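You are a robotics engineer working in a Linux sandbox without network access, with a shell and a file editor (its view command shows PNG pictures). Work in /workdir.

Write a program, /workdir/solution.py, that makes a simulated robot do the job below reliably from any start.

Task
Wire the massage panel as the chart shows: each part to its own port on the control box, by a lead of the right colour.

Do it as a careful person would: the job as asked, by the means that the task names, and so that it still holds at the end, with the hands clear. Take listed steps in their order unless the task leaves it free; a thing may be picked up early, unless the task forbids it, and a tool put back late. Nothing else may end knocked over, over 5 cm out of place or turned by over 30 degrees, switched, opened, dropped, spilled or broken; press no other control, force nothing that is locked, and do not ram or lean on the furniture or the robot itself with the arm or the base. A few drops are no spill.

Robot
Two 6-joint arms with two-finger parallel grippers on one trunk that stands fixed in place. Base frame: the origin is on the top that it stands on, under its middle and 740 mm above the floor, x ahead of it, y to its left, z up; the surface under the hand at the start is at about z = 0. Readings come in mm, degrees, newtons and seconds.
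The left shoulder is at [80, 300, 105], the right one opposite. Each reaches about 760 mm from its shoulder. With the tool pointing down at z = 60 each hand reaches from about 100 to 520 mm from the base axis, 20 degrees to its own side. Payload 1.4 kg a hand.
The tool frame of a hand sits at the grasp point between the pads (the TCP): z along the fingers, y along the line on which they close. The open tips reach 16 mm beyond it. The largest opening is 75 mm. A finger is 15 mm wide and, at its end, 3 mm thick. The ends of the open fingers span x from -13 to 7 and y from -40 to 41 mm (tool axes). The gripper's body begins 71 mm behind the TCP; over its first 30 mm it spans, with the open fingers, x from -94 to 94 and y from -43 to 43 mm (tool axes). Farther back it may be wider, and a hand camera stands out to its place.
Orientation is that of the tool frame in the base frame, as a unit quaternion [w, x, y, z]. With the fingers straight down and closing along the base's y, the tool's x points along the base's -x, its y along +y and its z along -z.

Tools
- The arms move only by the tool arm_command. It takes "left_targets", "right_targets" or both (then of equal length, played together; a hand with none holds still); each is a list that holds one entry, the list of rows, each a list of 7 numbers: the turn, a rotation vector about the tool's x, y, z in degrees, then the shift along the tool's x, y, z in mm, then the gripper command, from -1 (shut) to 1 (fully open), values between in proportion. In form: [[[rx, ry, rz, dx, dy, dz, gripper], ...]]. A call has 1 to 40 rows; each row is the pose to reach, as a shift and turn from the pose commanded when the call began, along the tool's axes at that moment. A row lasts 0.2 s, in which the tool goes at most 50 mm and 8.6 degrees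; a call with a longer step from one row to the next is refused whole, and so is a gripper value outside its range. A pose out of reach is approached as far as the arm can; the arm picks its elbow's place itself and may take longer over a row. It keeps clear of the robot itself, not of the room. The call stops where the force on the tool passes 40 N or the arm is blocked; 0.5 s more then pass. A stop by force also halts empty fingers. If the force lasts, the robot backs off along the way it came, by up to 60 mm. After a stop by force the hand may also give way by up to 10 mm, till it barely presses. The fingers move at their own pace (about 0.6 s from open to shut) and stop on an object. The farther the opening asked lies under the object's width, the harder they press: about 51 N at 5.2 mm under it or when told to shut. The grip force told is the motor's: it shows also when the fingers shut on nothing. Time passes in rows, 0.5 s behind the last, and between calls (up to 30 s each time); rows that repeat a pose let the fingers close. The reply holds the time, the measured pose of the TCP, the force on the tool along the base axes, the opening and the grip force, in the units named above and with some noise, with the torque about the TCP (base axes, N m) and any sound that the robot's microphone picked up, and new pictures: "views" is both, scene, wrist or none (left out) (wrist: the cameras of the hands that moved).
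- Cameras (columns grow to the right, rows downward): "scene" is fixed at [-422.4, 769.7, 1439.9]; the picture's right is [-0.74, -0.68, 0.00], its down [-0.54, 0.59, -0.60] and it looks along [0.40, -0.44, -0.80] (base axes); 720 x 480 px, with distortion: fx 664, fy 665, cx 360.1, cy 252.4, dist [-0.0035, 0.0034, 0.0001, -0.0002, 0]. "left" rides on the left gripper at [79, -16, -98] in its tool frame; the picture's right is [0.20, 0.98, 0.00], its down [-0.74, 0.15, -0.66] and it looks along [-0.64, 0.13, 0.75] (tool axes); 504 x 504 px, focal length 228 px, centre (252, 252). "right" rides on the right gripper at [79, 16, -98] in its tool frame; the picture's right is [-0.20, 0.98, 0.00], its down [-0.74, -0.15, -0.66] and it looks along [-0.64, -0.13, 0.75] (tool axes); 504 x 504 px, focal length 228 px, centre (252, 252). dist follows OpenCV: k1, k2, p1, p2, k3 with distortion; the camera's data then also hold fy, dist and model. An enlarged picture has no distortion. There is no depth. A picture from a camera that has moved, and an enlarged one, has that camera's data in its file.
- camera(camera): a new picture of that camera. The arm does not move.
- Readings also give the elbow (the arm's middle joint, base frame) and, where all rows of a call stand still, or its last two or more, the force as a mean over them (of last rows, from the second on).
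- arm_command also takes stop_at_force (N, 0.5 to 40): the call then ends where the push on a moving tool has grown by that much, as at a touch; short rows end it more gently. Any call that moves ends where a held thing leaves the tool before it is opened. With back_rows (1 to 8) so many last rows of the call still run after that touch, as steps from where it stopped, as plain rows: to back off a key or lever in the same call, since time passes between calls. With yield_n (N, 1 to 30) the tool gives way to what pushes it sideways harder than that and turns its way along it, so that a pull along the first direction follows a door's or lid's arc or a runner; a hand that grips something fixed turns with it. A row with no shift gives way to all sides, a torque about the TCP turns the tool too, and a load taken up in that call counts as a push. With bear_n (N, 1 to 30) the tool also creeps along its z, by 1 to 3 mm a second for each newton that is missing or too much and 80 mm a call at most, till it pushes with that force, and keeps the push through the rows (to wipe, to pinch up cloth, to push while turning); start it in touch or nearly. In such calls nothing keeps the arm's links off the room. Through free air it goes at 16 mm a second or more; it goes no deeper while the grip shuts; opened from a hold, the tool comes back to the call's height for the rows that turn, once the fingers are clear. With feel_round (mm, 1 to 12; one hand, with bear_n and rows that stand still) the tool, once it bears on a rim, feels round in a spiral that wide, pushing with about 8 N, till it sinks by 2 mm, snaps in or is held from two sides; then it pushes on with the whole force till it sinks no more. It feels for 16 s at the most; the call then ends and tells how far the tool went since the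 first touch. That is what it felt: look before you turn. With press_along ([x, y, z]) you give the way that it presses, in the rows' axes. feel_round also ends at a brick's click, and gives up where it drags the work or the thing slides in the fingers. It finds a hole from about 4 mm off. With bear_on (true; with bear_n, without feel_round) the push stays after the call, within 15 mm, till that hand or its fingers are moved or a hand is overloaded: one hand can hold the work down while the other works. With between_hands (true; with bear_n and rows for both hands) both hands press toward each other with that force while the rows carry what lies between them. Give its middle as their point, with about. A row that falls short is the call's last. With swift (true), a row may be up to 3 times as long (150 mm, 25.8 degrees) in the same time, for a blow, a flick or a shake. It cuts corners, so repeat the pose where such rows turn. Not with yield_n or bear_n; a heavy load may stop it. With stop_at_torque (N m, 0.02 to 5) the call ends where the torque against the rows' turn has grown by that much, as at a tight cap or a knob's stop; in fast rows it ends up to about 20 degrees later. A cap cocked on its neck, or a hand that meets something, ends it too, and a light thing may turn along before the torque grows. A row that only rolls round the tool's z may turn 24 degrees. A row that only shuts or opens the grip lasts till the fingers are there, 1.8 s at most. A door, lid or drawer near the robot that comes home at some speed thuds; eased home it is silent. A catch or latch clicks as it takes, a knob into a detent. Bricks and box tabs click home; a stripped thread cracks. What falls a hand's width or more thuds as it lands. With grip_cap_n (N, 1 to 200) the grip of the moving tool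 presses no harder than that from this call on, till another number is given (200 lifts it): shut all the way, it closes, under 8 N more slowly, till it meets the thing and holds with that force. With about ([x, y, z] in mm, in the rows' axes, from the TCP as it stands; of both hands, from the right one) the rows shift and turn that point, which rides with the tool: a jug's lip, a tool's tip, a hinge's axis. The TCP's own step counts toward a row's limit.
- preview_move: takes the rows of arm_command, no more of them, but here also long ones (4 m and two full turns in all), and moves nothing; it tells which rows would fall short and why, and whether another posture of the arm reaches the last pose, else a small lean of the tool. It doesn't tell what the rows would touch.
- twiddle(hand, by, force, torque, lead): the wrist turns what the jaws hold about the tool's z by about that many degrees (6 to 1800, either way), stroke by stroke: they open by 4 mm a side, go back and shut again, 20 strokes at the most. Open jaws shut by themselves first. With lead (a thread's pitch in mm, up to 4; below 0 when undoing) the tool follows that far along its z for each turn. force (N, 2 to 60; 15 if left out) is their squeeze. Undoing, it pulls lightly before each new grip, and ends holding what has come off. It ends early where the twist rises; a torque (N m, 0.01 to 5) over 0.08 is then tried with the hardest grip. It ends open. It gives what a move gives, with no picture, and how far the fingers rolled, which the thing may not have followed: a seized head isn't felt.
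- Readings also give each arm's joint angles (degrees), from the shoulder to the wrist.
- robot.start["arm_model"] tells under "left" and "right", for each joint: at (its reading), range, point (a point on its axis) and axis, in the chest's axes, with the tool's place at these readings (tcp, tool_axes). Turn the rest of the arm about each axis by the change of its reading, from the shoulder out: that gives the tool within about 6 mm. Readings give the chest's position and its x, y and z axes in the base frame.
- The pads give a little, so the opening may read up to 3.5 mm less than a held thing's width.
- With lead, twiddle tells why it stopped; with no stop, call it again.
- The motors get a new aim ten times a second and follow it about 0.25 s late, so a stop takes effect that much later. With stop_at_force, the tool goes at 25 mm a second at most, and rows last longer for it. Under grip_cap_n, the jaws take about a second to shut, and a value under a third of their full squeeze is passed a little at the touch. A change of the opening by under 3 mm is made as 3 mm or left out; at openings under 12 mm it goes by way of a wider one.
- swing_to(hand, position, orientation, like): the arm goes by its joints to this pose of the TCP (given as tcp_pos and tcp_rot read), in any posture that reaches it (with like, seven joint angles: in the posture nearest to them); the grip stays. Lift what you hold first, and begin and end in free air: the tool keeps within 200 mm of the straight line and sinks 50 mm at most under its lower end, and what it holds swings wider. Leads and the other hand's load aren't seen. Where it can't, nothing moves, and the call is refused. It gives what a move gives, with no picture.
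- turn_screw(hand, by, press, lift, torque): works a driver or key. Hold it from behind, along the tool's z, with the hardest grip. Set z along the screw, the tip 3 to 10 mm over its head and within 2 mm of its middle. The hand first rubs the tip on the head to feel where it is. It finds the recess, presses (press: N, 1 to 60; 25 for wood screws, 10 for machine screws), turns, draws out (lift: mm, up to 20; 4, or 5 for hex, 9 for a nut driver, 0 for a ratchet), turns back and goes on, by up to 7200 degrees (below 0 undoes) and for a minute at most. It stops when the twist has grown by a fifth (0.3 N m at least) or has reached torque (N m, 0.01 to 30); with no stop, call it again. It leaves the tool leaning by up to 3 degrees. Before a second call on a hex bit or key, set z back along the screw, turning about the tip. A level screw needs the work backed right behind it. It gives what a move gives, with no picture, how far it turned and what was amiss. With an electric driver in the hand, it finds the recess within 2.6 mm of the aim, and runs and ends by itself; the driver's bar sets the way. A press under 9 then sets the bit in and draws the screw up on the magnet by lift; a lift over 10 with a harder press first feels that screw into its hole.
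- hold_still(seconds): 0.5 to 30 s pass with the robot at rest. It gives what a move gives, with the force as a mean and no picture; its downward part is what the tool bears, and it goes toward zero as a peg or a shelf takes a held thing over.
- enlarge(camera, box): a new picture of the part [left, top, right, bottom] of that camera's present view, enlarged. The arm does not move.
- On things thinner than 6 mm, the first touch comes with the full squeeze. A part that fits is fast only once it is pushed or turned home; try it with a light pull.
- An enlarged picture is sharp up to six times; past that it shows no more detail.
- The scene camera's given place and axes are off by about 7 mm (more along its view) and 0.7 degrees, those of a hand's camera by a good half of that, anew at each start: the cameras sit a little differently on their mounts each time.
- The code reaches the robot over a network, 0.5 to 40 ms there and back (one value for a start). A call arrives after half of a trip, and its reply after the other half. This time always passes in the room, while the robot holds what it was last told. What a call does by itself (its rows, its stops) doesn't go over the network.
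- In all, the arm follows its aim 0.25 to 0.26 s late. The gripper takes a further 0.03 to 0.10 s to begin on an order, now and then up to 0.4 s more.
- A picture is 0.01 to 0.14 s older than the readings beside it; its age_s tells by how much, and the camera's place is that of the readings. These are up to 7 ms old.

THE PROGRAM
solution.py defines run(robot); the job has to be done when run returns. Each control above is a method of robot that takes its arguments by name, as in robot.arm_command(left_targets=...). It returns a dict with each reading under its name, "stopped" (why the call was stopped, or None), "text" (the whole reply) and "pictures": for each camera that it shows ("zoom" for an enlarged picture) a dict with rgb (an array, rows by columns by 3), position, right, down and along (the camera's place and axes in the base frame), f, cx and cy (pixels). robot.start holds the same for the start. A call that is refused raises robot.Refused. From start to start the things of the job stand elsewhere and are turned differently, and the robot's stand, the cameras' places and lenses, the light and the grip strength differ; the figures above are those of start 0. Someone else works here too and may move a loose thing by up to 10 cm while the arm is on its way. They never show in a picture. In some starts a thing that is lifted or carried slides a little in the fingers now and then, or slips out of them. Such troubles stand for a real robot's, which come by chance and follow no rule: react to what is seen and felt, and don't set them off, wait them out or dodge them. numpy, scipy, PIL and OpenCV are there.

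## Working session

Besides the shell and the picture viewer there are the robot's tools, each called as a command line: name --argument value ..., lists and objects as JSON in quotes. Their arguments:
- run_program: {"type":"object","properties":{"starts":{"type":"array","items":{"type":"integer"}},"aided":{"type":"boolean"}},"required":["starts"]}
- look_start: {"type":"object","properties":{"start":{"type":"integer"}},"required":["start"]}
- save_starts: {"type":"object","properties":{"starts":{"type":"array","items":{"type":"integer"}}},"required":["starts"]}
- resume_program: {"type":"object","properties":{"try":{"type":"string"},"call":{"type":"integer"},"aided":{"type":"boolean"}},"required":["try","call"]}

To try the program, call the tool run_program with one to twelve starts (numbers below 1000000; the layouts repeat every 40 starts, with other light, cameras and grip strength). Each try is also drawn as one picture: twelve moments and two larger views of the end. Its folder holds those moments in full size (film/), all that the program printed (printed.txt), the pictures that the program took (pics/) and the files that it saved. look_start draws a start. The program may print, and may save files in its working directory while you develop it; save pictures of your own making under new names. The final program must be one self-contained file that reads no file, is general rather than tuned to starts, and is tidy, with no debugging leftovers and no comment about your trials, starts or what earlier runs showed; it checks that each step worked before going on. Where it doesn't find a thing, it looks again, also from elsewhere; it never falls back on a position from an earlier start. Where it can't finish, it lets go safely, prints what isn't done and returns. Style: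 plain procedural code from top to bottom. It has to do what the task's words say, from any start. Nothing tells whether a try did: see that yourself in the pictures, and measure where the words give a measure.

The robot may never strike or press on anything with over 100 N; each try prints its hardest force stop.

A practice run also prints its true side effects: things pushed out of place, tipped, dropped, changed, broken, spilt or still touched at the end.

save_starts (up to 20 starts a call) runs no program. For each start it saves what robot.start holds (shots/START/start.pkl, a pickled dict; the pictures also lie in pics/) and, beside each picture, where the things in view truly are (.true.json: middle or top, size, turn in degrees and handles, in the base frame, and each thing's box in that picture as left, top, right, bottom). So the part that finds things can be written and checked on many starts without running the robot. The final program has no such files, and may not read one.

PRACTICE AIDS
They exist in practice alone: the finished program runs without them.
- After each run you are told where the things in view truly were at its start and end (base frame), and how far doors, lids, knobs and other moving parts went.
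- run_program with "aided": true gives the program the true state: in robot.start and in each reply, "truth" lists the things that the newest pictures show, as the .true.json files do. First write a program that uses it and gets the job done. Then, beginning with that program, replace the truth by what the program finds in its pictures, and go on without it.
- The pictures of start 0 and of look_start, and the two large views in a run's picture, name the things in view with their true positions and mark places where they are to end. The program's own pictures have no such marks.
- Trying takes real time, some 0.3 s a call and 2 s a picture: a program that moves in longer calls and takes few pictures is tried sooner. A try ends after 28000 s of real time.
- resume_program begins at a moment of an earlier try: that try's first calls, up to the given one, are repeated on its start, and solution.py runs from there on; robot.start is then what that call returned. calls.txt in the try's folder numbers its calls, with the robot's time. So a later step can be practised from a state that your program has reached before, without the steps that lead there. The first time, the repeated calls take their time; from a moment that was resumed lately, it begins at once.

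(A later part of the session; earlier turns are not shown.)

```bash
cd /workdir/src; cat p3.py
```

```text
# ---------------------------------------------------------------- seeing plugs

# A plug's place is the middle of its body (24 mm long, 12 mm square); its axis points to the pin.
BODY_HALF, RELIEF_END = 12.0, -20.0
PINS = {"grey": (10, 2.75), "red": (10, 2.75), "yellow": (10, 2.75), "blue": (14, 1.75)}
# Body colours against the table's, as log ratios: red to blue, green to the other two.
TINTS = {"grey": (-.1, -.02), "red": (1.05, -.48), "yellow": (1.3, .48), "blue": (-1, -.08)}
GOOD_FIT = .55
ROLLP = 45


def nose(colour):
    """From the middle of a plug's body to the end of its pin."""
    return BODY_HALF + PINS[colour][0]


def plug_axis(azimuth, pitch):
    a, p = np.radians(azimuth), np.radians(pitch)
    return np.stack([np.cos(p) * np.cos(a), np.cos(p) * np.sin(a), -np.sin(p)], axis=-1)


def plug_outline(colour):
    """Points on a plug's outline. Each row: along the axis, across it, in depth, outward along
    the picture of the axis, whether it is on the body's side, the outward normal, and a weight,
    which is below zero where there must be no edge."""
    tip, pin = nose(colour), PINS[colour][1]
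    rows = [(tip, u * pin, .6 * pin, 0, 0, 0, 1, 1.5) for u in (-.3, 0, .3)]
    rows += [(-10, u, -4, -2, 0, 0, -1, 1) for u in (-4, -2, 0, 2, 4)]
    rows += [(RELIEF_END, u, -2.3, 0, 0, 0, -1, 1) for u in (-1, 0, 1)]
    for side in (-1, 1):
        rows += [(s, 0, 0, 0, side, side, 0, 1) for s in np.linspace(-9, 9, 7)]
        rows += [(s, side * pin, 0, 0, 0, side, 0, 1) for s in np.linspace(15.5, tip - 2.5, 4)]
        rows += [(s, side * (5.25 + s / 7.3), 0, 0, 0, side, 0, .7) for s in (-15.5, -17, -18.5)]
        rows += [(s, side * 1.75, 0, 0, 0, side, 0, .5) for s in (-22, -25)]
        rows += [(10, side * u, 4, 2, 0, 0, 1, 1.5) for u in (3.6, 4.3)]
        rows += [(10, 0, 4, k, side, side, 0, -1.5) for k in (4, 6)]
    return np.array(rows, float).T


def plug_scores(picture, image, colour, centres, axes, slack, rolls=0):
    """How well each guess at a plug fits the picture: edges along its outline, and its colours."""
    def normed(v):
        return v / (np.linalg.norm(v, axis=-1, keepdims=True) + 1e-9)

    def dot(a, b):
        return (a * b).sum(axis=-1, keepdims=True)

    def look(points):
        return sample(picture, image, points)

    def place(*terms):
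        return sum(np.atleast_2d(amount)[..., None] * way[:, None] for amount, way in terms)

    sight = normed(centres - picture.camera[:3, 3])
    across = normed(np.cross(axes, sight))
    along = np.cross(sight, across)
    deep = np.cross(across, axes)
    deep *= np.where(dot(deep, along) < 0, -1, 1)
    skew = np.arccos(abs(dot(normed(np.cross(UP, axes)), across)).clip(0, 1)) + np.radians(rolls)
    half_width = 2 + 4 * (abs(np.cos(skew)) + abs(np.sin(skew)))
    s, u, t, k, on_side, out_u, out_k, weight = plug_outline(colour)
    from_behind = (dot(sight, axes) > 0) & (out_k < 0) & (abs(u) < 3)
    t = np.where(from_behind, np.where(s == RELIEF_END, 1.75, 3.4), t)
    edge = centres[:, None] + place((s, axes), (u + on_side * half_width, across), (t, deep), (k, along))

    def contrast(step):
        return np.linalg.norm((look(edge + step) - look(edge - step)) * [1, 2.5, 2.5], axis=-1)

    sharp = (contrast(slack * place((out_u, across), (out_k, along)))
             - .6 * contrast(slack * place((out_k, across), (out_u, along)))).clip(0)
    sharp /= sharp + .2
    groups = (on_side < 0, on_side > 0, s >= 10, (s < 0) & (on_side == 0))
    weakest = np.min([sharp[:, group & (weight > 0)].mean(axis=1) for group in groups], axis=0)

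    body = look(centres[:, None] + place((np.repeat([-8, -4, 0, 4, 8], 2), axes), ([-2.5, 2.5] * 5, across)))
    relief = look(centres[:, None] + place(([-16.5, -18], axes), ([-1, -1], deep)))
    tint = np.array(TINTS[colour])
    off_colour = np.linalg.norm(body[..., 1:] - tint, axis=-1) / (.07 + .45 * np.linalg.norm(tint))
    pin = look(centres[:, None] + place(([16, 17.5, 19], axes)))
    over_relief = [np.clip(part[..., 0].mean(axis=1) - relief[..., 0].mean(axis=1), -.6, .7)
                   for part in (body, pin)]
    return (.7 * sharp @ weight / weight.sum() + .4 * weakest + .15 * sum(over_relief)
            - .3 * (np.linalg.norm(pin[:, 1:, 1:], axis=-1) - .15).clip(0, .6).mean(axis=1)
            - .25 * np.minimum(off_colour ** 2, 2).mean(axis=1) - .4 * body[..., 0].std(axis=1))


def climb(score, start, spread, rounds=12, tries=250):
    """The best parameters near `start`, by sampling ever closer around the best ones."""
    noise = np.random.default_rng(0).standard_normal((rounds, tries, len(start)))
    middle, shape = np.array(start, float), np.diag(np.array(spread, float))
    for draws in noise:
        guesses = middle + draws @ shape.T
        best = guesses[np.argsort(-score(guesses))[:tries // 8]]
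        away = best - middle
        shape = np.linalg.cholesky(.8 * away.T @ away / len(best) + .2 * shape @ shape.T)
        middle = best.mean(axis=0)
    return middle, score(middle[None])[0]


def resting_height(centres, azimuth, pitch, roll):
    """Height of the body's middle when a plug rests there with its pin pitched down."""
    p, r = np.radians(pitch), np.radians(roll)
    tips = centres + 20 * plug_axis(azimuth, pitch)
    return np.maximum(ground(centres) + 6 * (abs(np.cos(r)) + abs(np.sin(r))) * np.cos(p) + 9 * abs(np.sin(p)),
                      ground(tips) + 21 * np.sin(p) + 2.5 * np.cos(p))


def discord(earlier, centres, axes):
    """How badly guesses at a plug agree with an earlier sight of it, which tells little of depth."""
    ray, axis = unit(earlier.centre - earlier.eye), plug_axis(earlier.azimuth, earlier.pitch)
    off = centres - earlier.centre
    return (3 * np.log1p((np.cross(off, ray) ** 2).sum(axis=1) / 3.5 ** 2) + (off @ ray / 12) ** 2
            + (axes @ unit(np.cross(ray, axis)) / .06) ** 2 + ((axes - axis) ** 2).sum(axis=1) / .4 ** 2)


def fit_lying_plug(picture, image, colour, centre, azimuth, pitch, roll=0, earlier=None):
    """Refine a guess. A plug most likely rests on something, lies flat and isn't seen end on."""
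    eye = picture.camera[:3, 3]
    sight = (centre - eye) / (eye - centre)[2]

    def placed(x):
        return centre + x[:, :3] * [1, 1, 0] - x[:, 2:3] * sight, plug_axis(x[:, 3], x[:, 4])

    def score(x):
        centres, axes = placed(x)
        afloat = centres[:, 2] - resting_height(centres, x[:, 3], x[:, 4], roll)
        doubt = (np.log1p((afloat / 2) ** 2) + (np.minimum(afloat, 0) / 5) ** 2 + roll / ROLLP
                 + 2 - 2 * np.exp(-(x[:, 4] / (8 + roll / 6)) ** 2) + 40 * (abs(axes @ unit(sight)) - .65).clip(0)
                 + (discord(earlier, centres, axes) if earlier else ((x[:, 4] - pitch) / 15) ** 2))
        return plug_scores(picture, image, colour, centres, axes, .9, roll) - .015 * doubt

    x, fit = climb(score, [0, 0, 0, azimuth, pitch], [1.2, 1.2, 5 if earlier else 2.4, 5, 6])
    return SimpleNamespace(colour=colour, centre=placed(x[None])[0][0], azimuth=x[3] % 360,
                           pitch=x[4], roll=roll, fit=fit, eye=eye)


def blurred_views(arm, picture, place):
    """The picture's features against the table's, for a coarse and for a fine fit at that place."""
    per_mm = picture.f / np.linalg.norm(picture.camera[:3, 3] - place)
    return [features(picture, max(mm * per_mm, .5)) - arm.table for mm in (1.2, .6)]


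def find_again(arm, picture, earlier):
    """The best fit of a plug close to where an earlier picture showed it, on a face or on an edge."""
    coarse, fine = blurred_views(arm, picture, earlier.centre)
    shifts = np.arange(-12, 13, 1.5)
    centres = earlier.centre + np.array([(x, y, 0) for x in shifts for y in shifts])
    plugs = []
    for pitch in (0, 12, 25, 40, 55):
        guesses = []
        for azimuth in earlier.azimuth + np.arange(-32, 33, 8):
            axes = np.tile(plug_axis(azimuth, pitch), (len(centres), 1))
            doubt = discord(earlier, earlier.centre[None], axes[:1])[0]
            scores = plug_scores(picture, coarse, earlier.colour, centres, axes, 1.6) - .005 * doubt
            guesses.append((scores.max(), centres[scores.argmax()], azimuth))
        _, centre, azimuth = max(guesses, key=lambda guess: guess[0])
        for roll in (0, 45):
            height = resting_height(centre[None], azimuth, pitch, roll)[0]
            guess = on_level(picture, project(picture, centre), height)
            plugs.append(fit_lying_plug(picture, fine, earlier.colour, guess, azimuth, pitch, roll, earlier))
    return max(plugs, key=lambda plug: plug.fit)


def behind_hand(arm, picture, points):
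    """Which of the points are hidden by the fingers or lie outside the picture."""
    hidden = np.zeros(picture.rgb.shape[:2], np.uint8)
    half = reading(arm, "finger_gap") / 2
    for side in (-1, 1):
        finger = [(x, side * (half + y), z) for x, y, z in (
            (7, 0, 16), (7, 3, 16), (-8, 0, 16), (-8, 3, 16), (7, 30, -45), (7, 0, -70),
            (7, 30, -70), (-97, 0, -48), (-97, 30, -48))]
        corners = project(picture, apply(picture.tool, finger)).astype(np.int32)
        cv2.fillConvexPoly(hidden, cv2.convexHull(corners), 1)
    pixels = project(picture, points).astype(np.float32).clip(-9, 9999).reshape(-1, 1, 2)
    return cv2.remap(hidden, pixels, None, cv2.INTER_NEAREST, borderValue=1).ravel() > 0


def find_plugs(arm, picture, colour, middle, radius, pitches):
    """The plugs of a colour that lie around `middle`, found from their black strain reliefs."""
    corner = at_height(np.asarray(middle[:2]) - radius, 15.0)
    view = np.log(top_view(picture, corner, (2 * radius, 2 * radius), 1).max(axis=2).clip(0) + 8)
    disc = cv2.getStructuringElement(cv2.MORPH_ELLIPSE, (13, 13))
    view = cv2.GaussianBlur(view, (0, 0), 1.3)
    spots = cv2.morphologyEx(view, cv2.MORPH_CLOSE, disc) - view
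    peaks = np.argwhere((spots == cv2.dilate(spots, np.ones((7, 7)))) & (spots > .2))
    places = corner + np.pad(peaks[np.argsort(-spots[tuple(peaks.T)])], ((0, 0), (0, 1)))
    places = places[(places[:, 0] < CHART_FOOT) | (abs(places[:, 1]) > CHART_HALF_WIDTH + 60)]
    if not len(places):
        return []
    places = places[~behind_hand(arm, picture, places)][:80]

    coarse, fine = blurred_views(arm, picture, middle)
    azimuths, pitch, length = (a.ravel() for a in np.meshgrid(np.arange(0, 360, 7.5), pitches, [15.5, 18]))
    axes, guesses = plug_axis(azimuths, pitch), []
    for place in places:
        pixel = project(picture, place)
        floor = ground(on_level(picture, pixel, ground(place) + 8))
        centres = on_level(picture, pixel, floor + 6 + .55 * pitch[:, None]) + length[:, None] * axes
        scores = plug_scores(picture, coarse, colour, centres, axes, 1.6)
        best = scores.argmax()
        guesses.append((scores[best], centres[best], azimuths[best], pitch[best]))
    guesses = [guess for guess in sorted(guesses, key=lambda guess: -guess[0])[:8] if guess[0] > .25]
    plugs = sorted((fit_lying_plug(picture, fine, colour, *guess[1:]) for guess in guesses),
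                   key=lambda plug: -plug.fit)
    return [plug for i, plug in enumerate(plugs)
            if plug.fit > GOOD_FIT and not behind_hand(arm, picture, plug.centre)[0]
            and all(span(plug.centre, better.centre) > 14 for better in plugs[:i])]


def held_axis(angle):
    """A held plug's axis in tool axes; `angle` runs from the fingers toward the camera."""
    a = np.radians(angle)
    return np.stack([np.sin(a), 0 * a, np.cos(a)], axis=-1)


def held_plug(colour, angle, ahead, fit=0.0):
    """A plug in the fingers whose middle is `ahead` of the pads', with its tip in tool axes."""
    tip = PAD + (ahead + nose(colour)) * held_axis(angle) - .5 * held_axis(angle + 90)
    return SimpleNamespace(colour=colour, angle=angle, ahead=ahead, fit=fit, tip=tip)


def fit_held_plug(arm, picture, colour, angle, doubt, tip_in_view=True):
    """How the plug sits in the fingers, from the edges that run across it."""
    eye = true_mount(arm, arm.error)[:3, 3]
    image = features(picture, .3 * picture.f / np.linalg.norm(PAD - eye)) - arm.table
    ahead, angles = (a.ravel() for a in np.meshgrid(np.arange(-8, 18, .2), np.arange(-10., 112)))
    axes, near = held_axis(angles), held_axis(angles + 90)
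    centres = PAD + ahead[:, None] * axes - .5 * near
    away = (((centres - eye) * axes).sum(axis=1) > 0)[:, None]
    onward = np.cross([0, 1, 0], unit(PAD - eye))

    def look(along, toward_eye, across, shift=0.0):
        points = centres + along * axes + toward_eye * near + shift * onward
        return sample(picture, image, apply(picture.tool, points[:, None] + np.outer(across, [0, 1, 0])))

    def step(along, toward_eye, across, shift=0.0):
        return look(along, toward_eye, across, shift + .5) - look(along, toward_eye, across, shift - .5)

    def edge(change):
        size = np.linalg.norm(change * [1, 2.5, 2.5], axis=-1)
        return (size / (size + .25)).mean(axis=1)

    def rise(change):
        return (change[..., 0] / (abs(change[..., 0]) + .25)).mean(axis=1)

    radius, facing = PINS[colour][1], np.where(away, 1, -1)
    body = np.concatenate([look(s, 6, [-2, 2]) for s in (-9, -5, 0, 5, 9)], axis=1)
    relief = np.concatenate([look(s, 3, [0]) for s in (-15.5, -17, -18.5)], axis=1)
    tint = np.array(TINTS[colour])
    off_colour = np.linalg.norm(body[..., 1:] - tint, axis=-1) / (.12 + .6 * np.linalg.norm(tint))
    tip = step(nose(colour) - .3, .5 * radius * facing, np.array([-.35, 0, .35]) * radius)
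    fit = (.7 * edge(tip) * tip_in_view
           + .5 * edge(step(10, 4 * facing, [-3.7, 3.7], 2))
           + .5 * edge(np.where(away[..., None], step(10, 4, [-2, 0, 2], 2), step(12, radius, [-1, 0, 1])))
           - .5 * edge(look(10, 4, [-2, 0, 2], 1) - look(7, 4, [-2, 0, 2], 1))
           + rise(np.where(away[..., None], step(-12, 3.6, [-1, 0, 1]), step(-10, 4, [-1, 0, 1], -2)))
           - .6 * rise(step(RELIEF_END + .3, np.where(away, 1.75, 2.5), [-.6, 0, .6]))
           + .5 * np.clip(np.median(body[..., 0], axis=1) - relief[..., 0].max(axis=1), -1, .7)
           - .5 * np.minimum(off_colour ** 2, 2).mean(axis=1))
    best = np.argmax(fit - .04 * ((angles - angle) / doubt) ** 2)
    return held_plug(colour, angles[best], ahead[best], fit[best])


def holding(arm):
    return 8.5 < reading(arm, "finger_gap") < 17


def see_held_plug(arm, angle, doubt, tip_in_view=True):
    """Measure how the plug sits in the fingers, given a likely angle and the doubt about it.

    Returns False, and keeps the likely angle, where something hides the plug.
    """
    if not holding(arm):
        raise RuntimeError("the plug is not in the fingers")
    picture = take_picture(arm, apply(tool_now(arm), PAD + 5 * held_axis(angle)), 3.6)
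    held = fit_held_plug(arm, picture, arm.held.colour, angle, doubt, tip_in_view)
    if held.fit < 1.3:
        arm.held = held_plug(arm.held.colour, angle, arm.held.ahead)
        return False
    if not -3 < held.ahead < 14:
        raise RuntimeError("the plug sits badly in the fingers")
    arm.held = held
    return True
```

```bash
cd /workdir/src; cat p4.py
```

```text
# ---------------------------------------------------------------- planning

def spare(job, arm, point, azimuth, tilt, room=8):
    """True if the arm can stand there, and a little higher, with room around the hand."""
    T = hand_pose(point, azimuth, tilt)
    higher = hand_pose(point + 18 * UP, azimuth, tilt)
    return min(reach(arm, T), reach(arm, higher)) > 2 and clearance(job, T) > room


def fingers_fit(T, gap):
    """True if the fingertips, opened to `gap`, come down on neither the panel nor its parts."""
    tips = apply(T, [(x, side * (gap / 2 + y), z) for side in (-1, 1)
                     for x, y, z in ((-8, 3, 16), (5, 3, 16), (-14, 6, 4), (7, 6, 4))])
    return (tips[:, 2] - ground(tips, 1.5)).min() > -4


def plan_pick(job, arm, plug):
    """The handiest grip by which the arm can take a plug, best well behind its middle; or None."""
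    liked, axis = max(-15, plug.pitch - 62), plug_axis(plug.azimuth, plug.pitch)
    options = sorted((2 * abs(swing) + abs(tilt - liked) + 2 * (OPEN_GAP - gap) + 12 * (7 - back),
                      plug.azimuth + swing, tilt, gap, back)
                     for swing, gap in [(swing, OPEN_GAP) for swing in (0, 10, -10, 20, -20)] + [(0, NARROW_GAP)]
                     for tilt in range(-25, 35, 5) for back in (7, 5, 3, 1) if -68 < tilt - plug.pitch < 14)
    for cost, azimuth, tilt, gap, back in options:
        point = plug.centre - back * axis
        if fingers_fit(hand_pose(point, azimuth, tilt), gap) and spare(job, arm, point + 2 * UP, azimuth, tilt):
            return SimpleNamespace(cost=cost, point=point, azimuth=azimuth, tilt=tilt, gap=gap, back=back)
    return None


def view_blocked(job, arm, socket, azimuth):
    """True if a seated plug would stand between the camera and the socket."""
    sight = heading(azimuth + 8 * arm.side)[:2]
    others = [np.subtract(other, socket) for other in job.seated]
    return any(0 < other @ sight < 50 and abs(other @ [sight[1], -sight[0]]) < 11 for other in others)


def plan_insertion(job, arm, socket, liked, tilts=range(17, 42, 4)):
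    """An azimuth close to `liked`, and a tilt, at which the arm can plug into a socket, or None."""
    options = sorted((abs(swing) + 3 * abs(tilt - tilts[0]) + 45 * view_blocked(job, arm, socket, liked + swing),
                      liked + swing, tilt) for swing in range(-170, 180, 10) for tilt in tilts)
    return next((SimpleNamespace(cost=cost, azimuth=azimuth, tilt=tilt) for cost, azimuth, tilt in options
                 if spare(job, arm, at_height(socket, SOCKET_TOP + 16), azimuth, tilt, 15)), None)


def plan_wall(job, arm, tilt, near, azimuth, anchor=None):
    """A place on a motor's side, and the way toward it, at which to stand a plug upright; or None.

    It should be close to `near`, take little turning from `azimuth`, and lie within the lead's
    reach of its seated end, if it has one.
    """
    options = []
    for motor in MOTORS:
        plugged = any(span(motor, socket) < 1 for socket in job.seated)
        for inward in range(0, 360, 15):
            point = motor - MOTOR_RADIUS * heading(inward)
            cost = span(point, near) + .5 * abs(twist(arm, point, inward) - twist(arm, point, azimuth)) + 150 * plugged
            if anchor is None:
                options.append((cost, point, inward))
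            elif span(point, anchor) < 190:
                options.append((cost + .5 * abs(wrap(inward - azimuth_of(point[:2] - anchor))), point, inward))
    return next(((point, inward) for _, point, inward in sorted(options, key=lambda option: option[0])
                 if spare(job, arm, point + 6 * heading(inward) + 12 * UP, inward, tilt)
                 and spare(job, arm, point - 28 * heading(inward) + 10 * UP, inward, max(tilt, 30))), None)


def plan_second_end(job, plug, anchor, socket):
    """Which arm brings the free end of a lead from `anchor` to the socket, and how; or None."""
    plans = []
    for arm in job.arms:
        grip = plan_pick(job, arm, plug)
        fitting = grip and plan_insertion(job, arm, socket, azimuth_of(np.subtract(socket, anchor)))
        wall = fitting and plan_wall(job, arm, fitting.tilt, socket, grip.azimuth, anchor)
        if wall:
            plans.append(SimpleNamespace(arm=arm, wall=wall, azimuth=fitting.azimuth, tilt=fitting.tilt,
                                         cost=.5 * fitting.cost + grip.cost + .3 * span(wall[0], socket)))
    return min(plans, key=lambda plan: plan.cost, default=None)


def crosses_lead(job, start, end):
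    """True if the way between two places, seen from above, cuts a lead that is in at both ends."""
    def left_of(a, b, point):
        return wrap(azimuth_of(np.subtract(point, a)) - azimuth_of(np.subtract(b, a))) > 0

    return any(left_of(start, end, a) != left_of(start, end, b) and left_of(a, b, start) != left_of(a, b, end)
               for _, a, b in WIRING.values() if a in job.seated and b in job.seated)


def plan_first_end(job, arm, lead):
    """To which side of the box the arm lays a lead out, and how it plugs it into its port; or None."""
    plans = []
    for side in (-1, 1):
        spot = at_height((-10, lead.port[1] + 215 * side), 15)
        free_end = SimpleNamespace(centre=spot + 10 * UP, azimuth=90 * side, pitch=40)
        then = plan_second_end(job, free_end, lead.port, lead.socket)
        fitting = then and plan_insertion(job, arm, lead.port, -90 * side)
        if fitting:
            cost = (fitting.cost + then.cost + .3 * span(spot, lead.socket) + max(span(spot, base_of(arm)) - 640, 0)
                    + 150 * crosses_lead(job, spot[:2], lead.port))
            plans.append(SimpleNamespace(arm=arm, azimuth=fitting.azimuth, tilt=fitting.tilt, cost=cost, spot=spot))
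    return min(plans, key=lambda plan: plan.cost, default=None)


# ---------------------------------------------------------------- looking for plugs

def look_at(job, place, distance, azimuth=None):
    """Bring the nearest arm's camera over a place, as steeply as it can, and return that arm."""
    arm = min(job.arms, key=lambda arm: span(base_of(arm), place))
    take_turn(job, arm)
    if azimuth is None:
        azimuth = azimuth_of(base_of(arm) - place)
    if abs(reading(arm, "finger_gap") - OPEN_GAP) > 4:
        set_gap(arm, OPEN_GAP)
    stances = [viewing(arm, place, distance, azimuth, tilt) for tilt in range(-20, 45, 5)]
    travel(arm, next((s for s in stances if reach(arm, hand_pose(*s)) > 2), stances[6]))
    return arm


def look_for(job, colour, place, radius, pitches, azimuth=None):
    """The loose plugs of a colour around a place, except those that have fooled the hand twice."""
    arm = look_at(job, place, 280, azimuth)
    plugs = find_plugs(arm, take_picture(arm, place, 210 / radius), colour, place, radius, pitches)
    return [plug for plug in plugs if all(span(plug.centre, socket) > 30 for socket in job.seated)
            and sum(span(plug.centre, missed) < 10 for missed in job.missed) < 2]


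def find_loose_lead(job, lead, plans):
    """Search the table for a plug of the lead's colour; return it with the arm that can take it."""
    best = min(plans, key=lambda plan: plan.cost)
    side = np.sign(best.spot[1]) if faces_panel(best.arm) else best.arm.side
    rows = (.5, -.5, 1, -1) if lead.colour == "yellow" else (1, -1, .4, -.4)
    places = [(-170, 290 * row * side) for row in rows]
    places.sort(key=lambda place: place[1] * USUAL_SIDE.get(lead.colour, 0) < 0)
    places += [(x, y * side) for x in (60, -280) for y in (330, -330, 110, -110)]
    for place in lead.lost_at[-1:] + places:
        options = []
        for plug in look_for(job, lead.colour, at_height(place, 6), 150, (0, 20)):
            for arm in job.arms:
                grip = plan_pick(job, arm, plug)
                cost = next((plan.cost for plan in plans if plan.arm is arm), 1000)
                if grip and all(span(plug.centre, spot) > 90 for spot in job.abandoned):
                    options.append((cost + grip.cost + .5 * abs(plug.centre[1]) - 100 * plug.fit, arm, plug))
        if options:
            return min(options, key=lambda option: option[0])[1:]
    raise RuntimeError(f"no {lead.colour} lead is in reach")


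def find_free_end(job, lead, anchor):
    """Look from several sides for the plug that points away from the lead's seated end."""
    outward = azimuth_of(lead.spot[:2] - anchor)
    for swing in np.sign(wrap(180 - outward)) * np.array([50, 0, -40]):
        plugs = look_for(job, lead.colour, lead.spot, 100, (5, 25, 50), outward + swing)
        for plug in sorted(plugs, key=lambda plug: span(plug.centre, lead.spot) - 200 * plug.fit):
            askew = abs(wrap(plug.azimuth - azimuth_of(plug.centre[:2] - anchor)))
            if span(plug.centre, anchor) < 265 and (askew < 50 or lead.colour != "grey"):
                return plug
    return None


def check_sockets(job):
    """Forget the seated plugs whose sockets show empty from two sides."""
    suspects = list(job.seated)
    for azimuth in (180, 130):
        if suspects:
            picture = take_picture(look_at(job, SOCKET_TOP * UP, 300, azimuth))
            holes = find_holes(picture, (0, 0), (280, 360))
            suspects = [socket for socket in suspects if any(span(socket, hole) < 7 for hole in holes)]
            note('check',len(holes),suspects)
    for socket in suspects:
        del job.seated[socket]


# ---------------------------------------------------------------- handling a plug

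def pick(job, arm, sighted):
    """Look at the plug from close by, take it by its body and lift it a little."""
    take_turn(job, arm)
    job.missed.append(sighted.centre)
    plug, height = sighted, SAFE_HEIGHT
    grip = plan_pick(job, arm, plug)
    for _ in range(3):
        travel(arm, (grip.point - 10 * heading(grip.azimuth) + 40 * UP, grip.azimuth, grip.tilt), height)
        before, plug = plug, find_again(arm, take_picture(arm, plug.centre, 2.5), sighted)
        grip, height = plan_pick(job, arm, plug), 0
        note('pick',plug,grip)
        if plug.fit < GOOD_FIT or not grip:
            raise RuntimeError("the plug can't be taken where it was seen")
        if span(before.centre, plug.centre) < 8 and abs(wrap(before.azimuth - plug.azimuth)) < 15:
            break
    point, azimuth, tilt = grip.point, grip.azimuth, grip.tilt
    if abs(reading(arm, "finger_gap") - grip.gap) > 3:
        set_gap(arm, grip.gap)
    glide(arm, (point + 25 * UP, azimuth, tilt))
    settle(arm, hand_pose(point + 13 * UP, azimuth, tilt), 1)
    move(arm, hand_pose(point - 2.5 * UP, azimuth, tilt), step=3, stop_at_force=26)
    point = at_height(point, stance(arm)[0][2] + 1.2)
    note('  probe',stance(arm)[0]-grip.point,reading(arm,'wrist_force'))
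    move(arm, hand_pose(point, azimuth, tilt))
    squeeze(arm)
    note('  gap',reading(arm,'finger_gap'),reading(arm,'finger_force'))
    if reading(arm, "finger_gap") > 13.5:
        # Gripped corner to corner: come again with the hand rolled, so that the plug turns flat.
        set_gap(arm, 24)
        R = from_rotvec(18 * plug_axis(azimuth, plug.pitch)) @ hand_pose(point, azimuth, tilt)[:3, :3]
        move(arm, pose(R, point + 2 * UP - R @ PAD), step=3)
        squeeze(arm)
        note('  rolled gap',reading(arm,'finger_gap'),reading(arm,'finger_force'))
    if not holding(arm):
        raise RuntimeError("the fingers missed the plug")
    arm.held = held_plug(plug.colour, 90 - plug.pitch + tilt, grip.back)
    glide(arm, (point + 40 * UP - 15 * heading(azimuth), azimuth, tilt), step=15)
    if not see_held_plug(arm, arm.held.angle, 6):
        raise RuntimeError("the plug is not to be seen in the fingers")
    job.missed.pop()


def carry(arm, goal, landing):
    """Lift a whole lead, land its far end, and draw it out from there to `goal`.

    The lead goes round the panel's front where there is room, and else high over it.
    """
    here, azimuth, _ = stance(arm)
    above = landing + 65 * heading(goal[1])
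    crossing = here[1] * above[1] < 0
    route = [(at_height((here[0], np.sign(here[1]) * max(abs(here[1]), 200)), CARRY_HEIGHT), azimuth, 15)]
    if abs(here[1]) < 100 or (crossing and faces_panel(arm)):
        route = [(at_height(here, CARRY_HEIGHT), azimuth, 15), (at_height(here, CROSSING_HEIGHT), goal[1], 15),
                 (at_height(landing, CROSSING_HEIGHT), goal[1], 15)]
    elif crossing:
        route += [(at_height((-200, 170 * np.sign(y)), CARRY_HEIGHT), goal[1], 15) for y in (here[1], above[1])]
    glide(arm, (here + 40 * UP, azimuth, 15), *route, (at_height(above, CARRY_HEIGHT), goal[1], 15), step=25)
    peek(arm,above)
    arc = [(at_height(goal[0] + share * (above - goal[0]), height), *goal[1:])
           for share, height in ((.95, 215), (.55, 200), (.25, 160), (.05, 110))]
    glide(arm, *arc, goal, step=16)
    peek(arm,above)


def swing_over(arm, goal, anchor):
    """Take a lead's free end to a stance, as high over the other leads as its length allows."""
    start, route = stance(arm), []
    for share in np.linspace(0, 1, 8):
        point, azimuth, tilt = between(arm, start, goal, share)
        dome = 50 + np.sqrt(max(205 ** 2 - span(point, anchor) ** 2, 0))
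        height = min(dome, SAFE_HEIGHT, point[2] + 1.2 * span(start[0], goal[0]))
        route.append((at_height(point, max(point[2], height)), azimuth, tilt))
    glide(arm, *route, goal, step=22)


def before_wall(arm, plan, height=0):
    """The stance in which the held plug's pin points at the wall from just in front of it."""
    point, azimuth = plan.wall
    return stance_for(point - 7 * heading(azimuth) + (height - 15) * UP, azimuth, plan.tilt, arm.held.tip)


def stand_upright(arm, plan):
    """Draw the pin up a wall under a light grip, pushing on till the plug has swung upright."""
    (point, azimuth), tilt = plan.wall, plan.tilt
    inward = heading(azimuth)
    see_held_plug(arm, arm.held.angle, 8)
    start = before_wall(arm, plan)
    glide(arm, before_wall(arm, plan, 30), start, step=15)
    squeeze(arm, 3)
    move(arm, hand_pose(start[0] + 13 * inward, azimuth, tilt), step=5)
    push, lean = 2.0, 20.0
    for _ in range(7):
        height = (arm.held.ahead + nose(arm.held.colour)) * np.cos(np.radians(lean / 2)) - 9
        move(arm, hand_pose(point + push * inward + height * UP, azimuth, tilt), step=3)
        note('  push',push,stance(arm)[0]-point,reading(arm,'wrist_force'),reading(arm,'finger_force'))
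        see_held_plug(arm, tilt + lean / 2, 10, False)
        lean = arm.held.angle - tilt
        if lean < 5:
            break
        push += min(.3 * lean + .5, 7)
    squeeze(arm)
    away = point - 16 * inward + height * UP
    move(arm, hand_pose(away, azimuth, tilt), hand_pose(away + 35 * UP, azimuth, tilt), step=10)
    see_held_plug(arm, arm.held.angle, 5)


def insert(arm, socket, azimuth, tilt):
    """Set the pin down by the socket, hop it into the hole as the camera shows, and push it home."""
    def tip_at(point):
        return hand_pose(point, azimuth, tilt, arm.held.tip)

    aim = socket - 7.5 * heading(azimuth) - 4.5 * UP
    settle(arm, tip_at(aim + 12 * UP), 1.5)
    see_held_plug(arm, arm.held.angle, 4)
    if abs(arm.held.angle + 2 - tilt) > 8:
        return False
    for hop in range(7):
        move(arm, tip_at(aim + 11 * UP - 5 * heading(azimuth + 30)), tip_at(aim + 8 * UP), tip_at(aim), step=2.5)
        picture = take_picture(arm, socket, 3.6)
        tip = apply(picture.tool, arm.held.tip)
        miss = find_ring(picture, socket) - on_level(picture, project(picture, tip), SOCKET_TOP)
        note('  hop',hop,'aim',aim-socket,'tip',tip-socket,'miss',miss[:2],reading(arm,'wrist_force'))
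        if hop == 0:
            floor = tip[2]
            aim[2] = floor - 4.5
        elif floor - tip[2] > 1.2 or np.linalg.norm(miss) < .6 + .15 * hop:
            send_rows(arm, [[0] * 6] * 8, bear_n=27, press_along=held_axis(tilt).tolist())
            forget_aim(arm)
            note('  feel',apply(tool_now(arm),arm.held.tip)-socket,reading(arm,'wrist_force'),[l[:90] for l in arm.reply['text'].split('\n') if not l.startswith(('left','right','chest','t:'))])
            return "snap" in arm.reply["text"]
        move(arm, tip_at(aim + 11 * UP), step=4)
        aim += miss * (.8 if hop else 1)
    return False


def let_go(arm):
    """Open the fingers and draw them straight up along the lead."""
    set_gap(arm, 23)
    arm.held = None
    point, azimuth, tilt = stance(arm)
    glide(arm, (point + 40 * UP, azimuth, tilt), step=12)
    glide(arm, (at_height(point, max(point[2] + 40, SAFE_HEIGHT)), azimuth, tilt), step=20)


def plug_in(job, plan, socket, anchor=None):
    """Stand the held plug upright and seat it. A lead with no seated end is laid out on the way."""
    arm, place = plan.arm, at_height(socket, SOCKET_TOP)
    for attempt in range(4):
        if arm.held.angle > plan.tilt + 8:
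            if anchor:
                swing_over(arm, before_wall(arm, plan, 50), anchor)
            else:
                travel(arm, before_wall(arm, plan, 50), LOW_HEIGHT, 22)
            stand_upright(arm, plan)
        fitting = plan_insertion(job, arm, socket, plan.azimuth, arm.held.angle + np.array([2, 4, 0, 6]))
        note(' fitting',fitting)
        if not fitting:
            break
        beside = place + 14 * UP - 7.5 * heading(fitting.azimuth)
        goal = stance_for(beside, fitting.azimuth, fitting.tilt, arm.held.tip)
        if attempt and span(stance(arm)[0], place) < 20:
            travel(arm, goal, 0, 5)
        elif anchor:
            swing_over(arm, goal, anchor)
        else:
            carry(arm, goal, place + 1.15 * (plan.spot - place))
        if insert(arm, place, fitting.azimuth, fitting.tilt):
            job.seated[socket] = SimpleNamespace(arm=arm, stance=stance(arm), held=arm.held)
            let_go(arm)
            peek(arm,place)
            return
        point, azimuth, tilt = stance(arm)
        glide(arm, (point + 18 * UP, azimuth, tilt), step=5)
        see_held_plug(arm, arm.held.angle, 6)
    raise RuntimeError("the plug did not go in")


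def unplug(job, socket):
    """Take a seated plug as it was let go, pull it out, and return the arm that holds it."""
    arm, (point, azimuth, tilt) = job.seated[socket].arm, job.seated[socket].stance
    take_turn(job, arm)
    set_gap(arm, OPEN_GAP)
    travel(arm, (point + 35 * UP, azimuth, tilt), step=22)
    settle(arm, hand_pose(point + 2 * UP, azimuth, tilt), 1)
    squeeze(arm)
    if not holding(arm):
        raise RuntimeError("the fingers missed the seated plug")
    arm.held = job.seated.pop(socket).held
    glide(arm, (point + 35 * UP, azimuth, tilt), step=4)
    see_held_plug(arm, arm.held.angle, 6)
    return arm


def lay_down(job, arm, lead):
    """Put the held plug on the table: out from its seated end, or where both arms can reach it."""
    anchor = next((end for end in (lead.port, lead.socket) if end in job.seated), None)
    tilt = max(-15, arm.held.angle - 90)
    if anchor:
        place, azimuth = lead.spot, azimuth_of(lead.spot[:2] - anchor)
    else:
        place, azimuth = at_height((-225, 110 * arm.side), 0), 180 + 30 * arm.side
    drop = (np.linalg.norm(arm.held.tip - PAD) + 1) * np.cos(np.radians(arm.held.angle - tilt))
    goal = at_height(place, ground(place, 30) + max(10, drop + 4)), azimuth, tilt
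    if anchor:
        swing_over(arm, goal, anchor)
    else:
        carry(arm, goal, place - 250 * heading(azimuth))
    lead.lost_at.append(place)
    let_go(arm)


# ---------------------------------------------------------------- the job

def first_end(job, lead, anchor=None):
    """Plug a lead into its port, with its other end laid out beside the box.

    The lead comes from the table, or out of the socket `anchor`. An arm that can take it but
    can't plug it in puts it down for the other.
    """
    plans = [plan for plan in (plan_first_end(job, arm, lead) for arm in job.arms) if plan]
    note('plans',[(p.arm.name,p) for p in plans])
    if not plans:
        raise RuntimeError("the port is out of reach")
    if anchor:
        arm = unplug(job, anchor)
    else:
        arm, plug = find_loose_lead(job, lead, plans)
        pick(job, arm, plug)
    plan = next((plan for plan in plans if plan.arm is arm), None)
    if plan:
        plan.wall = plan_wall(job, arm, plan.tilt, *stance(arm)[:2])
    if plan and plan.wall:
        note('wall',plan.wall)
        lead.spot, lead.setbacks = plan.spot, 0
        plug_in(job, plan, lead.port)
    else:
        lay_down(job, arm, lead)


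def second_end(job, lead, anchor):
    """Plug in the free end of a lead whose other end is in the socket `anchor`.

    Where that end can't be had, or has given trouble three times, the lead is laid out anew.
    """
    socket = lead.socket if anchor == lead.port else lead.port
    lead.setbacks += 1
    plug = lead.setbacks <= 3 and find_free_end(job, lead, anchor)
    plan = plug and plan_second_end(job, plug, anchor, socket)
    note('free',plug,plan and plan.arm.name,plan)
    if FORCE(lead): plan=None
    if plan:
        pick(job, plan.arm, plug)
        plug_in(job, plan, socket, anchor)
        check_sockets(job)
    else:
        first_end(job, lead, anchor)


def recover(job, lead):
    """After a setback, put down what is held and bring the hand up, open and empty."""
    arm = job.busy
    try:
        if arm.held and reading(arm, "finger_gap") > 1.5:
            squeeze(arm)
            lay_down(job, arm, lead)
            return
    except (RuntimeError, arm.robot.Refused) as trouble:
        print(f"{lead.name}: {trouble}.")
    lead.lost_at.append(stance(arm)[0])
    let_go(arm)


def connect(job, lead):
    """Work on a lead till both its ends are seated, or the attempts are used up."""
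    for _ in range(12):
        seated = [end for end in (lead.port, lead.socket) if end in job.seated]
        if len(seated) == 2:
            return
        checkpoint(job,lead.name,len(seated))
        try:
            if seated:
                second_end(job, lead, seated[0])
            else:
                first_end(job, lead)
        except (RuntimeError, job.busy.robot.Refused) as trouble:
            print(f"{lead.name}: {trouble}.")
            note('TROUBLE',trouble)
            peek(job.busy,stance(job.busy)[0])
            recover(job, lead)


def unwired(job):
    return [lead for lead in job.leads if lead.port not in job.seated or lead.socket not in job.seated]


def wire(job):
    for _ in range(2):
        for lead in unwired(job):
            job.abandoned = [other.spot for other in unwired(job) if other is not lead and other.port in job.seated]
            connect(job, lead)
    park(job.busy)


def run(robot):
    arms = [new_arm(robot, name) for name in ("left", "right")]
    leads = [SimpleNamespace(name=name, colour=colour, port=port, socket=socket, spot=None, setbacks=0, lost_at=[])
             for name, (colour, port, socket) in WIRING.items()]
    job = SimpleNamespace(arms=arms, busy=arms[1], leads=leads, seated={}, missed=[], abandoned=[])
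    try:
        if not find_panel(job):
            raise RuntimeError("the panel was not found")
        job.arms = [arm for arm in arms if calibrate(job, arm)]
        wire(job)
    except (RuntimeError, robot.Refused) as trouble:
        print(f"Stopped: {trouble}.")
    left = [lead.name for lead in unwired(job)]
    print(f"Not wired: {', '.join(left)}." if left else "All seven parts are wired.")
```

```bash
cd /workdir/src; cat dbg.py; cat n.sh v.py w.py piv.py mot.py; ls ../runs; ls ..
```

```text
# ---- development only
import pickle, sys, copy
np.set_printoptions(precision=1, suppress=True, linewidth=170, legacy='1.25')
LOG=[]; TRUTH=[None]; CALLS=[0]; ROBOT=[None]
class Spy:
    def __init__(s,r): s.r=r; s.start=r.start; s.Refused=r.Refused; ROBOT[0]=s
    def __getattr__(s,n):
        f=getattr(s.r,n)
        def g(**k):
            o=f(**k); CALLS[0]+=1
            if o.get('pictures'): TRUTH[0]=o.get('truth')
            if o.get('stopped'): note('STOP',o['stopped'])
            if 'out of reach' in o['text']: note('  short',[l[55:] for l in o['text'].split('\n') if 'out of reach' in l],sys._getframe(4).f_code.co_name)
            if 'heard' in o['text'] and 'feel_round' not in k: note([l for l in o['text'].split('\n') if 'heard' in l])
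            return o
        return g
NOTES=open('notes.txt','w')
def fmt(a):
    if isinstance(a,SimpleNamespace): return '{'+' '.join(f'{k}={fmt(v)}' for k,v in vars(a).items() if k not in('picture','arm','colour','tip','eye'))+'}'
    if isinstance(a,(list,tuple)): return '['+' '.join(fmt(v) for v in a)+']'
    if isinstance(a,np.ndarray): return '('+' '.join('%.1f'%v for v in a.ravel())+')'
    if isinstance(a,(float,np.floating)): return '%.2f'%a if abs(a)<1.5 else '%.1f'%a
    return str(a)
TROUBLES=[0]
class Enough(Exception): pass
def note(*a):
    print(CALLS[0],*map(fmt,a),file=NOTES,flush=True); TROUBLES[0]+=a[0]=='TROUBLE' if isinstance(a[0],str) else 0
_tp=take_picture
def take_picture(arm,*a,**k):
    p=_tp(arm,*a,**k); q=SimpleNamespace(**{x:y for x,y in vars(p).items() if x!='rgb'})
    q.truth=[t for t in TRUTH[0] or [] if 'plug' in t['name']]; q.error=arm.error.copy(); q.arm=arm.name; q.mount=arm.mount; q.table=arm.table; q.call=CALLS[0]; q.gap=reading(arm,'finger_gap')
    q.tag=sys._getframe(1).f_code.co_name; q.by=sys._getframe(2).f_code.co_name; LOG.append(q); pickle.dump(LOG,open('log.pkl','wb'))
    return p
_sh=fit_held_plug
def fit_held_plug(arm,picture,colour,angle,*a):
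    h=_sh(arm,picture,colour,angle,*a); c=h.tip-nose(colour)*held_axis(h.angle); LOG[-1].held=(colour,angle,c,h.angle); LOG[-1].args=a; LOG[-1].by=sys._getframe(2).f_code.co_name; pickle.dump(LOG,open('log.pkl','wb'))
    C=np.mean([a.error[6:9] for a in JOB[0].arms],0)*[1,1,0]; P=apply(picture.tool,c)
    t=[t for t in LOG[-1].truth if np.linalg.norm(t['centre']+C-P)<25]
    note('  held',h,'tilt %.1f'%np.degrees(np.arccos(-(picture.tool[:3,:3]@held_axis(h.angle))[2])),[x.get('tilt') for x in t]); return h
_fp=find_plugs
def find_plugs(arm,picture,colour,middle,radius,pitch):
    o=_fp(arm,picture,colour,middle,radius,pitch); LOG[-1].found=(colour,middle,radius,pitch,o); pickle.dump(LOG,open('log.pkl','wb')); note(' look',arm.name,middle,o); return o
_fa=find_again
def find_again(arm,picture,earlier):
    o=_fa(arm,picture,earlier); LOG[-1].found=(earlier.colour,earlier,0,0,[o]); pickle.dump(LOG,open('log.pkl','wb')); return o
JOB=[None]; PEEK=[]
def peek(arm,P):
    if not PEEKING: return
    if not PEEK: PEEK.append(ROBOT[0].camera(camera='scene')['pictures']['scene'])
    s=PEEK[0]; d=np.array([0,P[1]*.6,110])-arm.error[6:9]-s['position']; z=d@s['along']; u=s['cx']+s['f']*(d@s['right'])/z; v=s['cy']+s['f']*(d@s['down'])/z; h=260*s['f']/z
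    ROBOT[0].enlarge(camera='scene',box=[int(max(0,u-h*1.3)),int(max(0,v-h)),int(min(720,u+h*1.3)),int(min(480,v+h))]); SCENES.append(CALLS[0]); pickle.dump(SCENES,open('scenes.pkl','wb'))
SCENES=[]
FORCED=[]
def FORCE(lead):
    if lead.name in UNPLUG and lead.name not in FORCED: FORCED.append(lead.name); note('FORCED UNPLUG'); return True
def checkpoint(job,*name):
    JOB[0]=job; note('=====',*name,'t',job.busy.reply['t'])
    every=list({id(a):a for a in job.arms+[job.busy]}.values())
    for a in every: a.robot=None; a.reply={k:v for k,v in a.reply.items() if k not in('pictures','truth')}; a.lens=dict(a.lens)
    pickle.dump(job,open(f'job{CALLS[0]}.pkl','wb'))
    for a in every: a.robot=ROBOT[0]
    if TROUBLES[0]>=LIMIT: raise Enough
_run=run
def run(robot):
    try: run2(robot)
    except Enough: print('enough')
def run2(robot):
    robot=Spy(robot)
    if not RESUME: return _run(robot)
    job=pickle.load(open(f'/workdir/runs/{RESUME[0]}/job{RESUME[1]}.pkl','rb')); CALLS[0]=RESUME[1]
    for a in job.arms+[job.busy]: a.robot=robot
    wire(job); print([l.name for l in unwired(job)])
#!/bin/bash
# n.sh RUN [from to]: short notes
awk -v a=${2:-0} -v b=${3:-99999} '$1>=a && $1<=b' /workdir/runs/$1/notes.txt | grep -v ' ring \| push \| plans \| probe \| fitting \|held {' | sed 's/centre=//g; s/azimuth/az/g; s/the \(left\|right\) tool//; s/stopped in row//' | cut -c1-200
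exec(open('/workdir/src/off.py').read())
# v.py RUN from to cols size [tags]  |  v.py RUN scene from to cols size
run=sys.argv[1]; ims=[]
if sys.argv[2]=='scene':
    a,b,cols,size=map(int,sys.argv[3:7]); S=pickle.load(open(f'/workdir/runs/{run}/scenes.pkl','rb'))
    for c,f in zip(S,files(run)[1][-len(S):]):
        if a<=c<=b:
            im=cv2.imread(f); im=(255*(im/255.)**.8).astype('u1'); im=cv2.resize(im,(size,int(size*.77)),interpolation=cv2.INTER_AREA); cv2.putText(im,str(c),(4,18),0,.6,(0,255,255),2); ims.append(im)
else:
    a,b,cols,size=map(int,sys.argv[2:6])
    for p in load(run):
        if not a<=p.call<=b or (sys.argv[6:] and p.tag not in sys.argv[6:]): continue
        im=bgr(p)
        if hasattr(p,'held'): draw(im,p,p.held[0],apply(p.tool,p.held[2]),p.tool[:3,:3]@held_axis(p.held[3]))
        if hasattr(p,'found'):
            for q in p.found[4]: draw(im,p,p.found[0],q.centre,plug_axis(q.azimuth,q.pitch))
        im=cv2.resize(im,(size,size),interpolation=cv2.INTER_AREA); cv2.putText(im,f'{p.call} {p.by[:9]}',(4,16),0,.5,(0,255,255),1); ims.append(im)
while len(ims)%cols: ims.append(0*ims[0])
cv2.imwrite('/workdir/pics/m.png',np.vstack([np.hstack(ims[i:i+cols]) for i in range(0,len(ims),cols)]))
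exec(open('/workdir/src/off.py').read())
# w.py cols size RUN:call,call ...
cols,size=map(int,sys.argv[1:3]); ims=[]
def circ(im,p,c,r):
    P=np.array([c+r*heading(a) for a in range(0,360,10)])
    if apply(invert(p.camera),P)[:,2].min()>20: cv2.polylines(im,[(project(p,P)*16).clip(-1e5,1e5).astype('i4')],True,(255,0,255),1,cv2.LINE_AA,4)
for spec in sys.argv[3:]:
    run,calls=spec.split(':'); run=glob.glob(f'/workdir/runs/{run}')[0].split('/')[-1]
    calls=[c for x in calls.split(',') for c in (range(int(x.split('-')[0]),int(x.split('-')[-1])+1))]
    for p in load(run):
        if p.call not in calls: continue
        im=bgr(p)
        if hasattr(p,'held'): draw(im,p,p.held[0],apply(p.tool,p.held[2]),p.tool[:3,:3]@held_axis(p.held[3]))
        if hasattr(p,'found'):
            for q in p.found[4]: draw(im,p,p.found[0],q.centre,plug_axis(q.azimuth,q.pitch))
        for m in MOTORS: circ(im,p,m,MOTOR_RADIUS)
        for s in SOCKETS: circ(im,p,s,7.7)
        im=cv2.resize(im,(size,size),interpolation=cv2.INTER_AREA); cv2.putText(im,f'{run[9:]} {p.call} {p.by[:8]}',(4,16),0,.5,(0,255,255),1); ims.append(im)
while len(ims)%cols: ims.append(0*ims[0])
cv2.imwrite('/workdir/pics/m.png',np.vstack([np.hstack(ims[i:i+cols]) for i in range(0,len(ims),cols)]))
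import re,sys,glob
for run in sys.argv[1:]:
    L=open(f'/workdir/runs/{run}/notes.txt').read().split('\n'); print('##',run); cur=None; name=''; prev=''
    for i,l in enumerate(L):
        if '=====' in l: name=' '.join(l.split()[2:4])
        m=re.search(r'push (\S+) \((\S+) (\S+) (\S+)\) \[.*\] (\S+)',l)
        h=re.search(r'angle=(\S+) ahead=(\S+) fit=(\S+)} tilt (\S+) \[(\d*)',l)
        if m:
            if float(m[1])==2.0: cur=f'{l.split()[0]} {name} g{m[5]} [{prev}]'; n=0
            n+=1
        elif h:
            prev=f'{float(h[4]):.0f}/{h[5]} a{float(h[2]):.0f} f{float(h[3]):.1f}'
            if cur is not None:
                if ' push ' in L[i-1]:
                    if n<3: cur+=' '+prev.replace(' ','')
                else: print(cur,f'n{n} =>',prev); cur=None
exec(open('/workdir/src/off.py').read())
def motor_fit(p):
    px(p); img=np.log(cv2.GaussianBlur(p.rgb.min(axis=2),(0,0),1.2)+8)
    m=min(MOTORS,key=lambda m:span(m,p.tool[:3,3])); sp=np.array([heading(a) for a in range(0,360,5)])
    def sc(x,w=.6):
        c=m+x[:,None,:3]; f=lambda r:sample(p,img,c+r*sp)
        e=lambda v:(v.clip(0)/(v.clip(0)+.2)).mean(1)
        return e(f(6.7-w)-f(6.7+w))+e(f(8.7+w)-f(8.7-w))+e(f(23-w)-f(23+w))
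    x,s=climb(lambda x:sc(x,1),[0,0,0],[3,3,4],14,400); x,s=climb(lambda x:sc(x,.4),x,[1,1,2],12,400)
    return x,s
for spec in sys.argv[1:]:
    run,calls=spec.split(':'); calls=[c for x in calls.split(',') for c in (range(int(x.split('-')[0]),int(x.split('-')[-1])+1))]
    for p in load(run):
        if p.call in calls and p.by in('stand_upright',):
            x,s=motor_fit(p); print(run,p.call,p.arm,x.round(1),'%.2f'%s,'pad',apply(p.tool,PAD).round(1),'q',p.joints.round(0),[ (t['centre'],t.get('tilt')) for t in p.truth if np.linalg.norm(t['centre']+p.error[6:9]*0-apply(p.tool,PAD)+p.error[6:9])<45])
002_start1
004_start0
005_start0
006_start5
007_start0
007_start1
007_start4
007_start8
008_start14
009_start14
010_start14
011_start14
012_start14
013_start14
014_start14
015_start14
016_start14
017_start14
018_start19
018_start2
019_start14
020_start14
021_start14
022_start14
023_start14
023_start2
023_start3
024_start14
024_start19
024_start2
024_start3
025_start14
026_start0
026_start1
026_start19
026_start2
026_start3
026_start4
026_start5
026_start6
__pycache__
dev
pics
runs
shots
solution.py
src
start0
```

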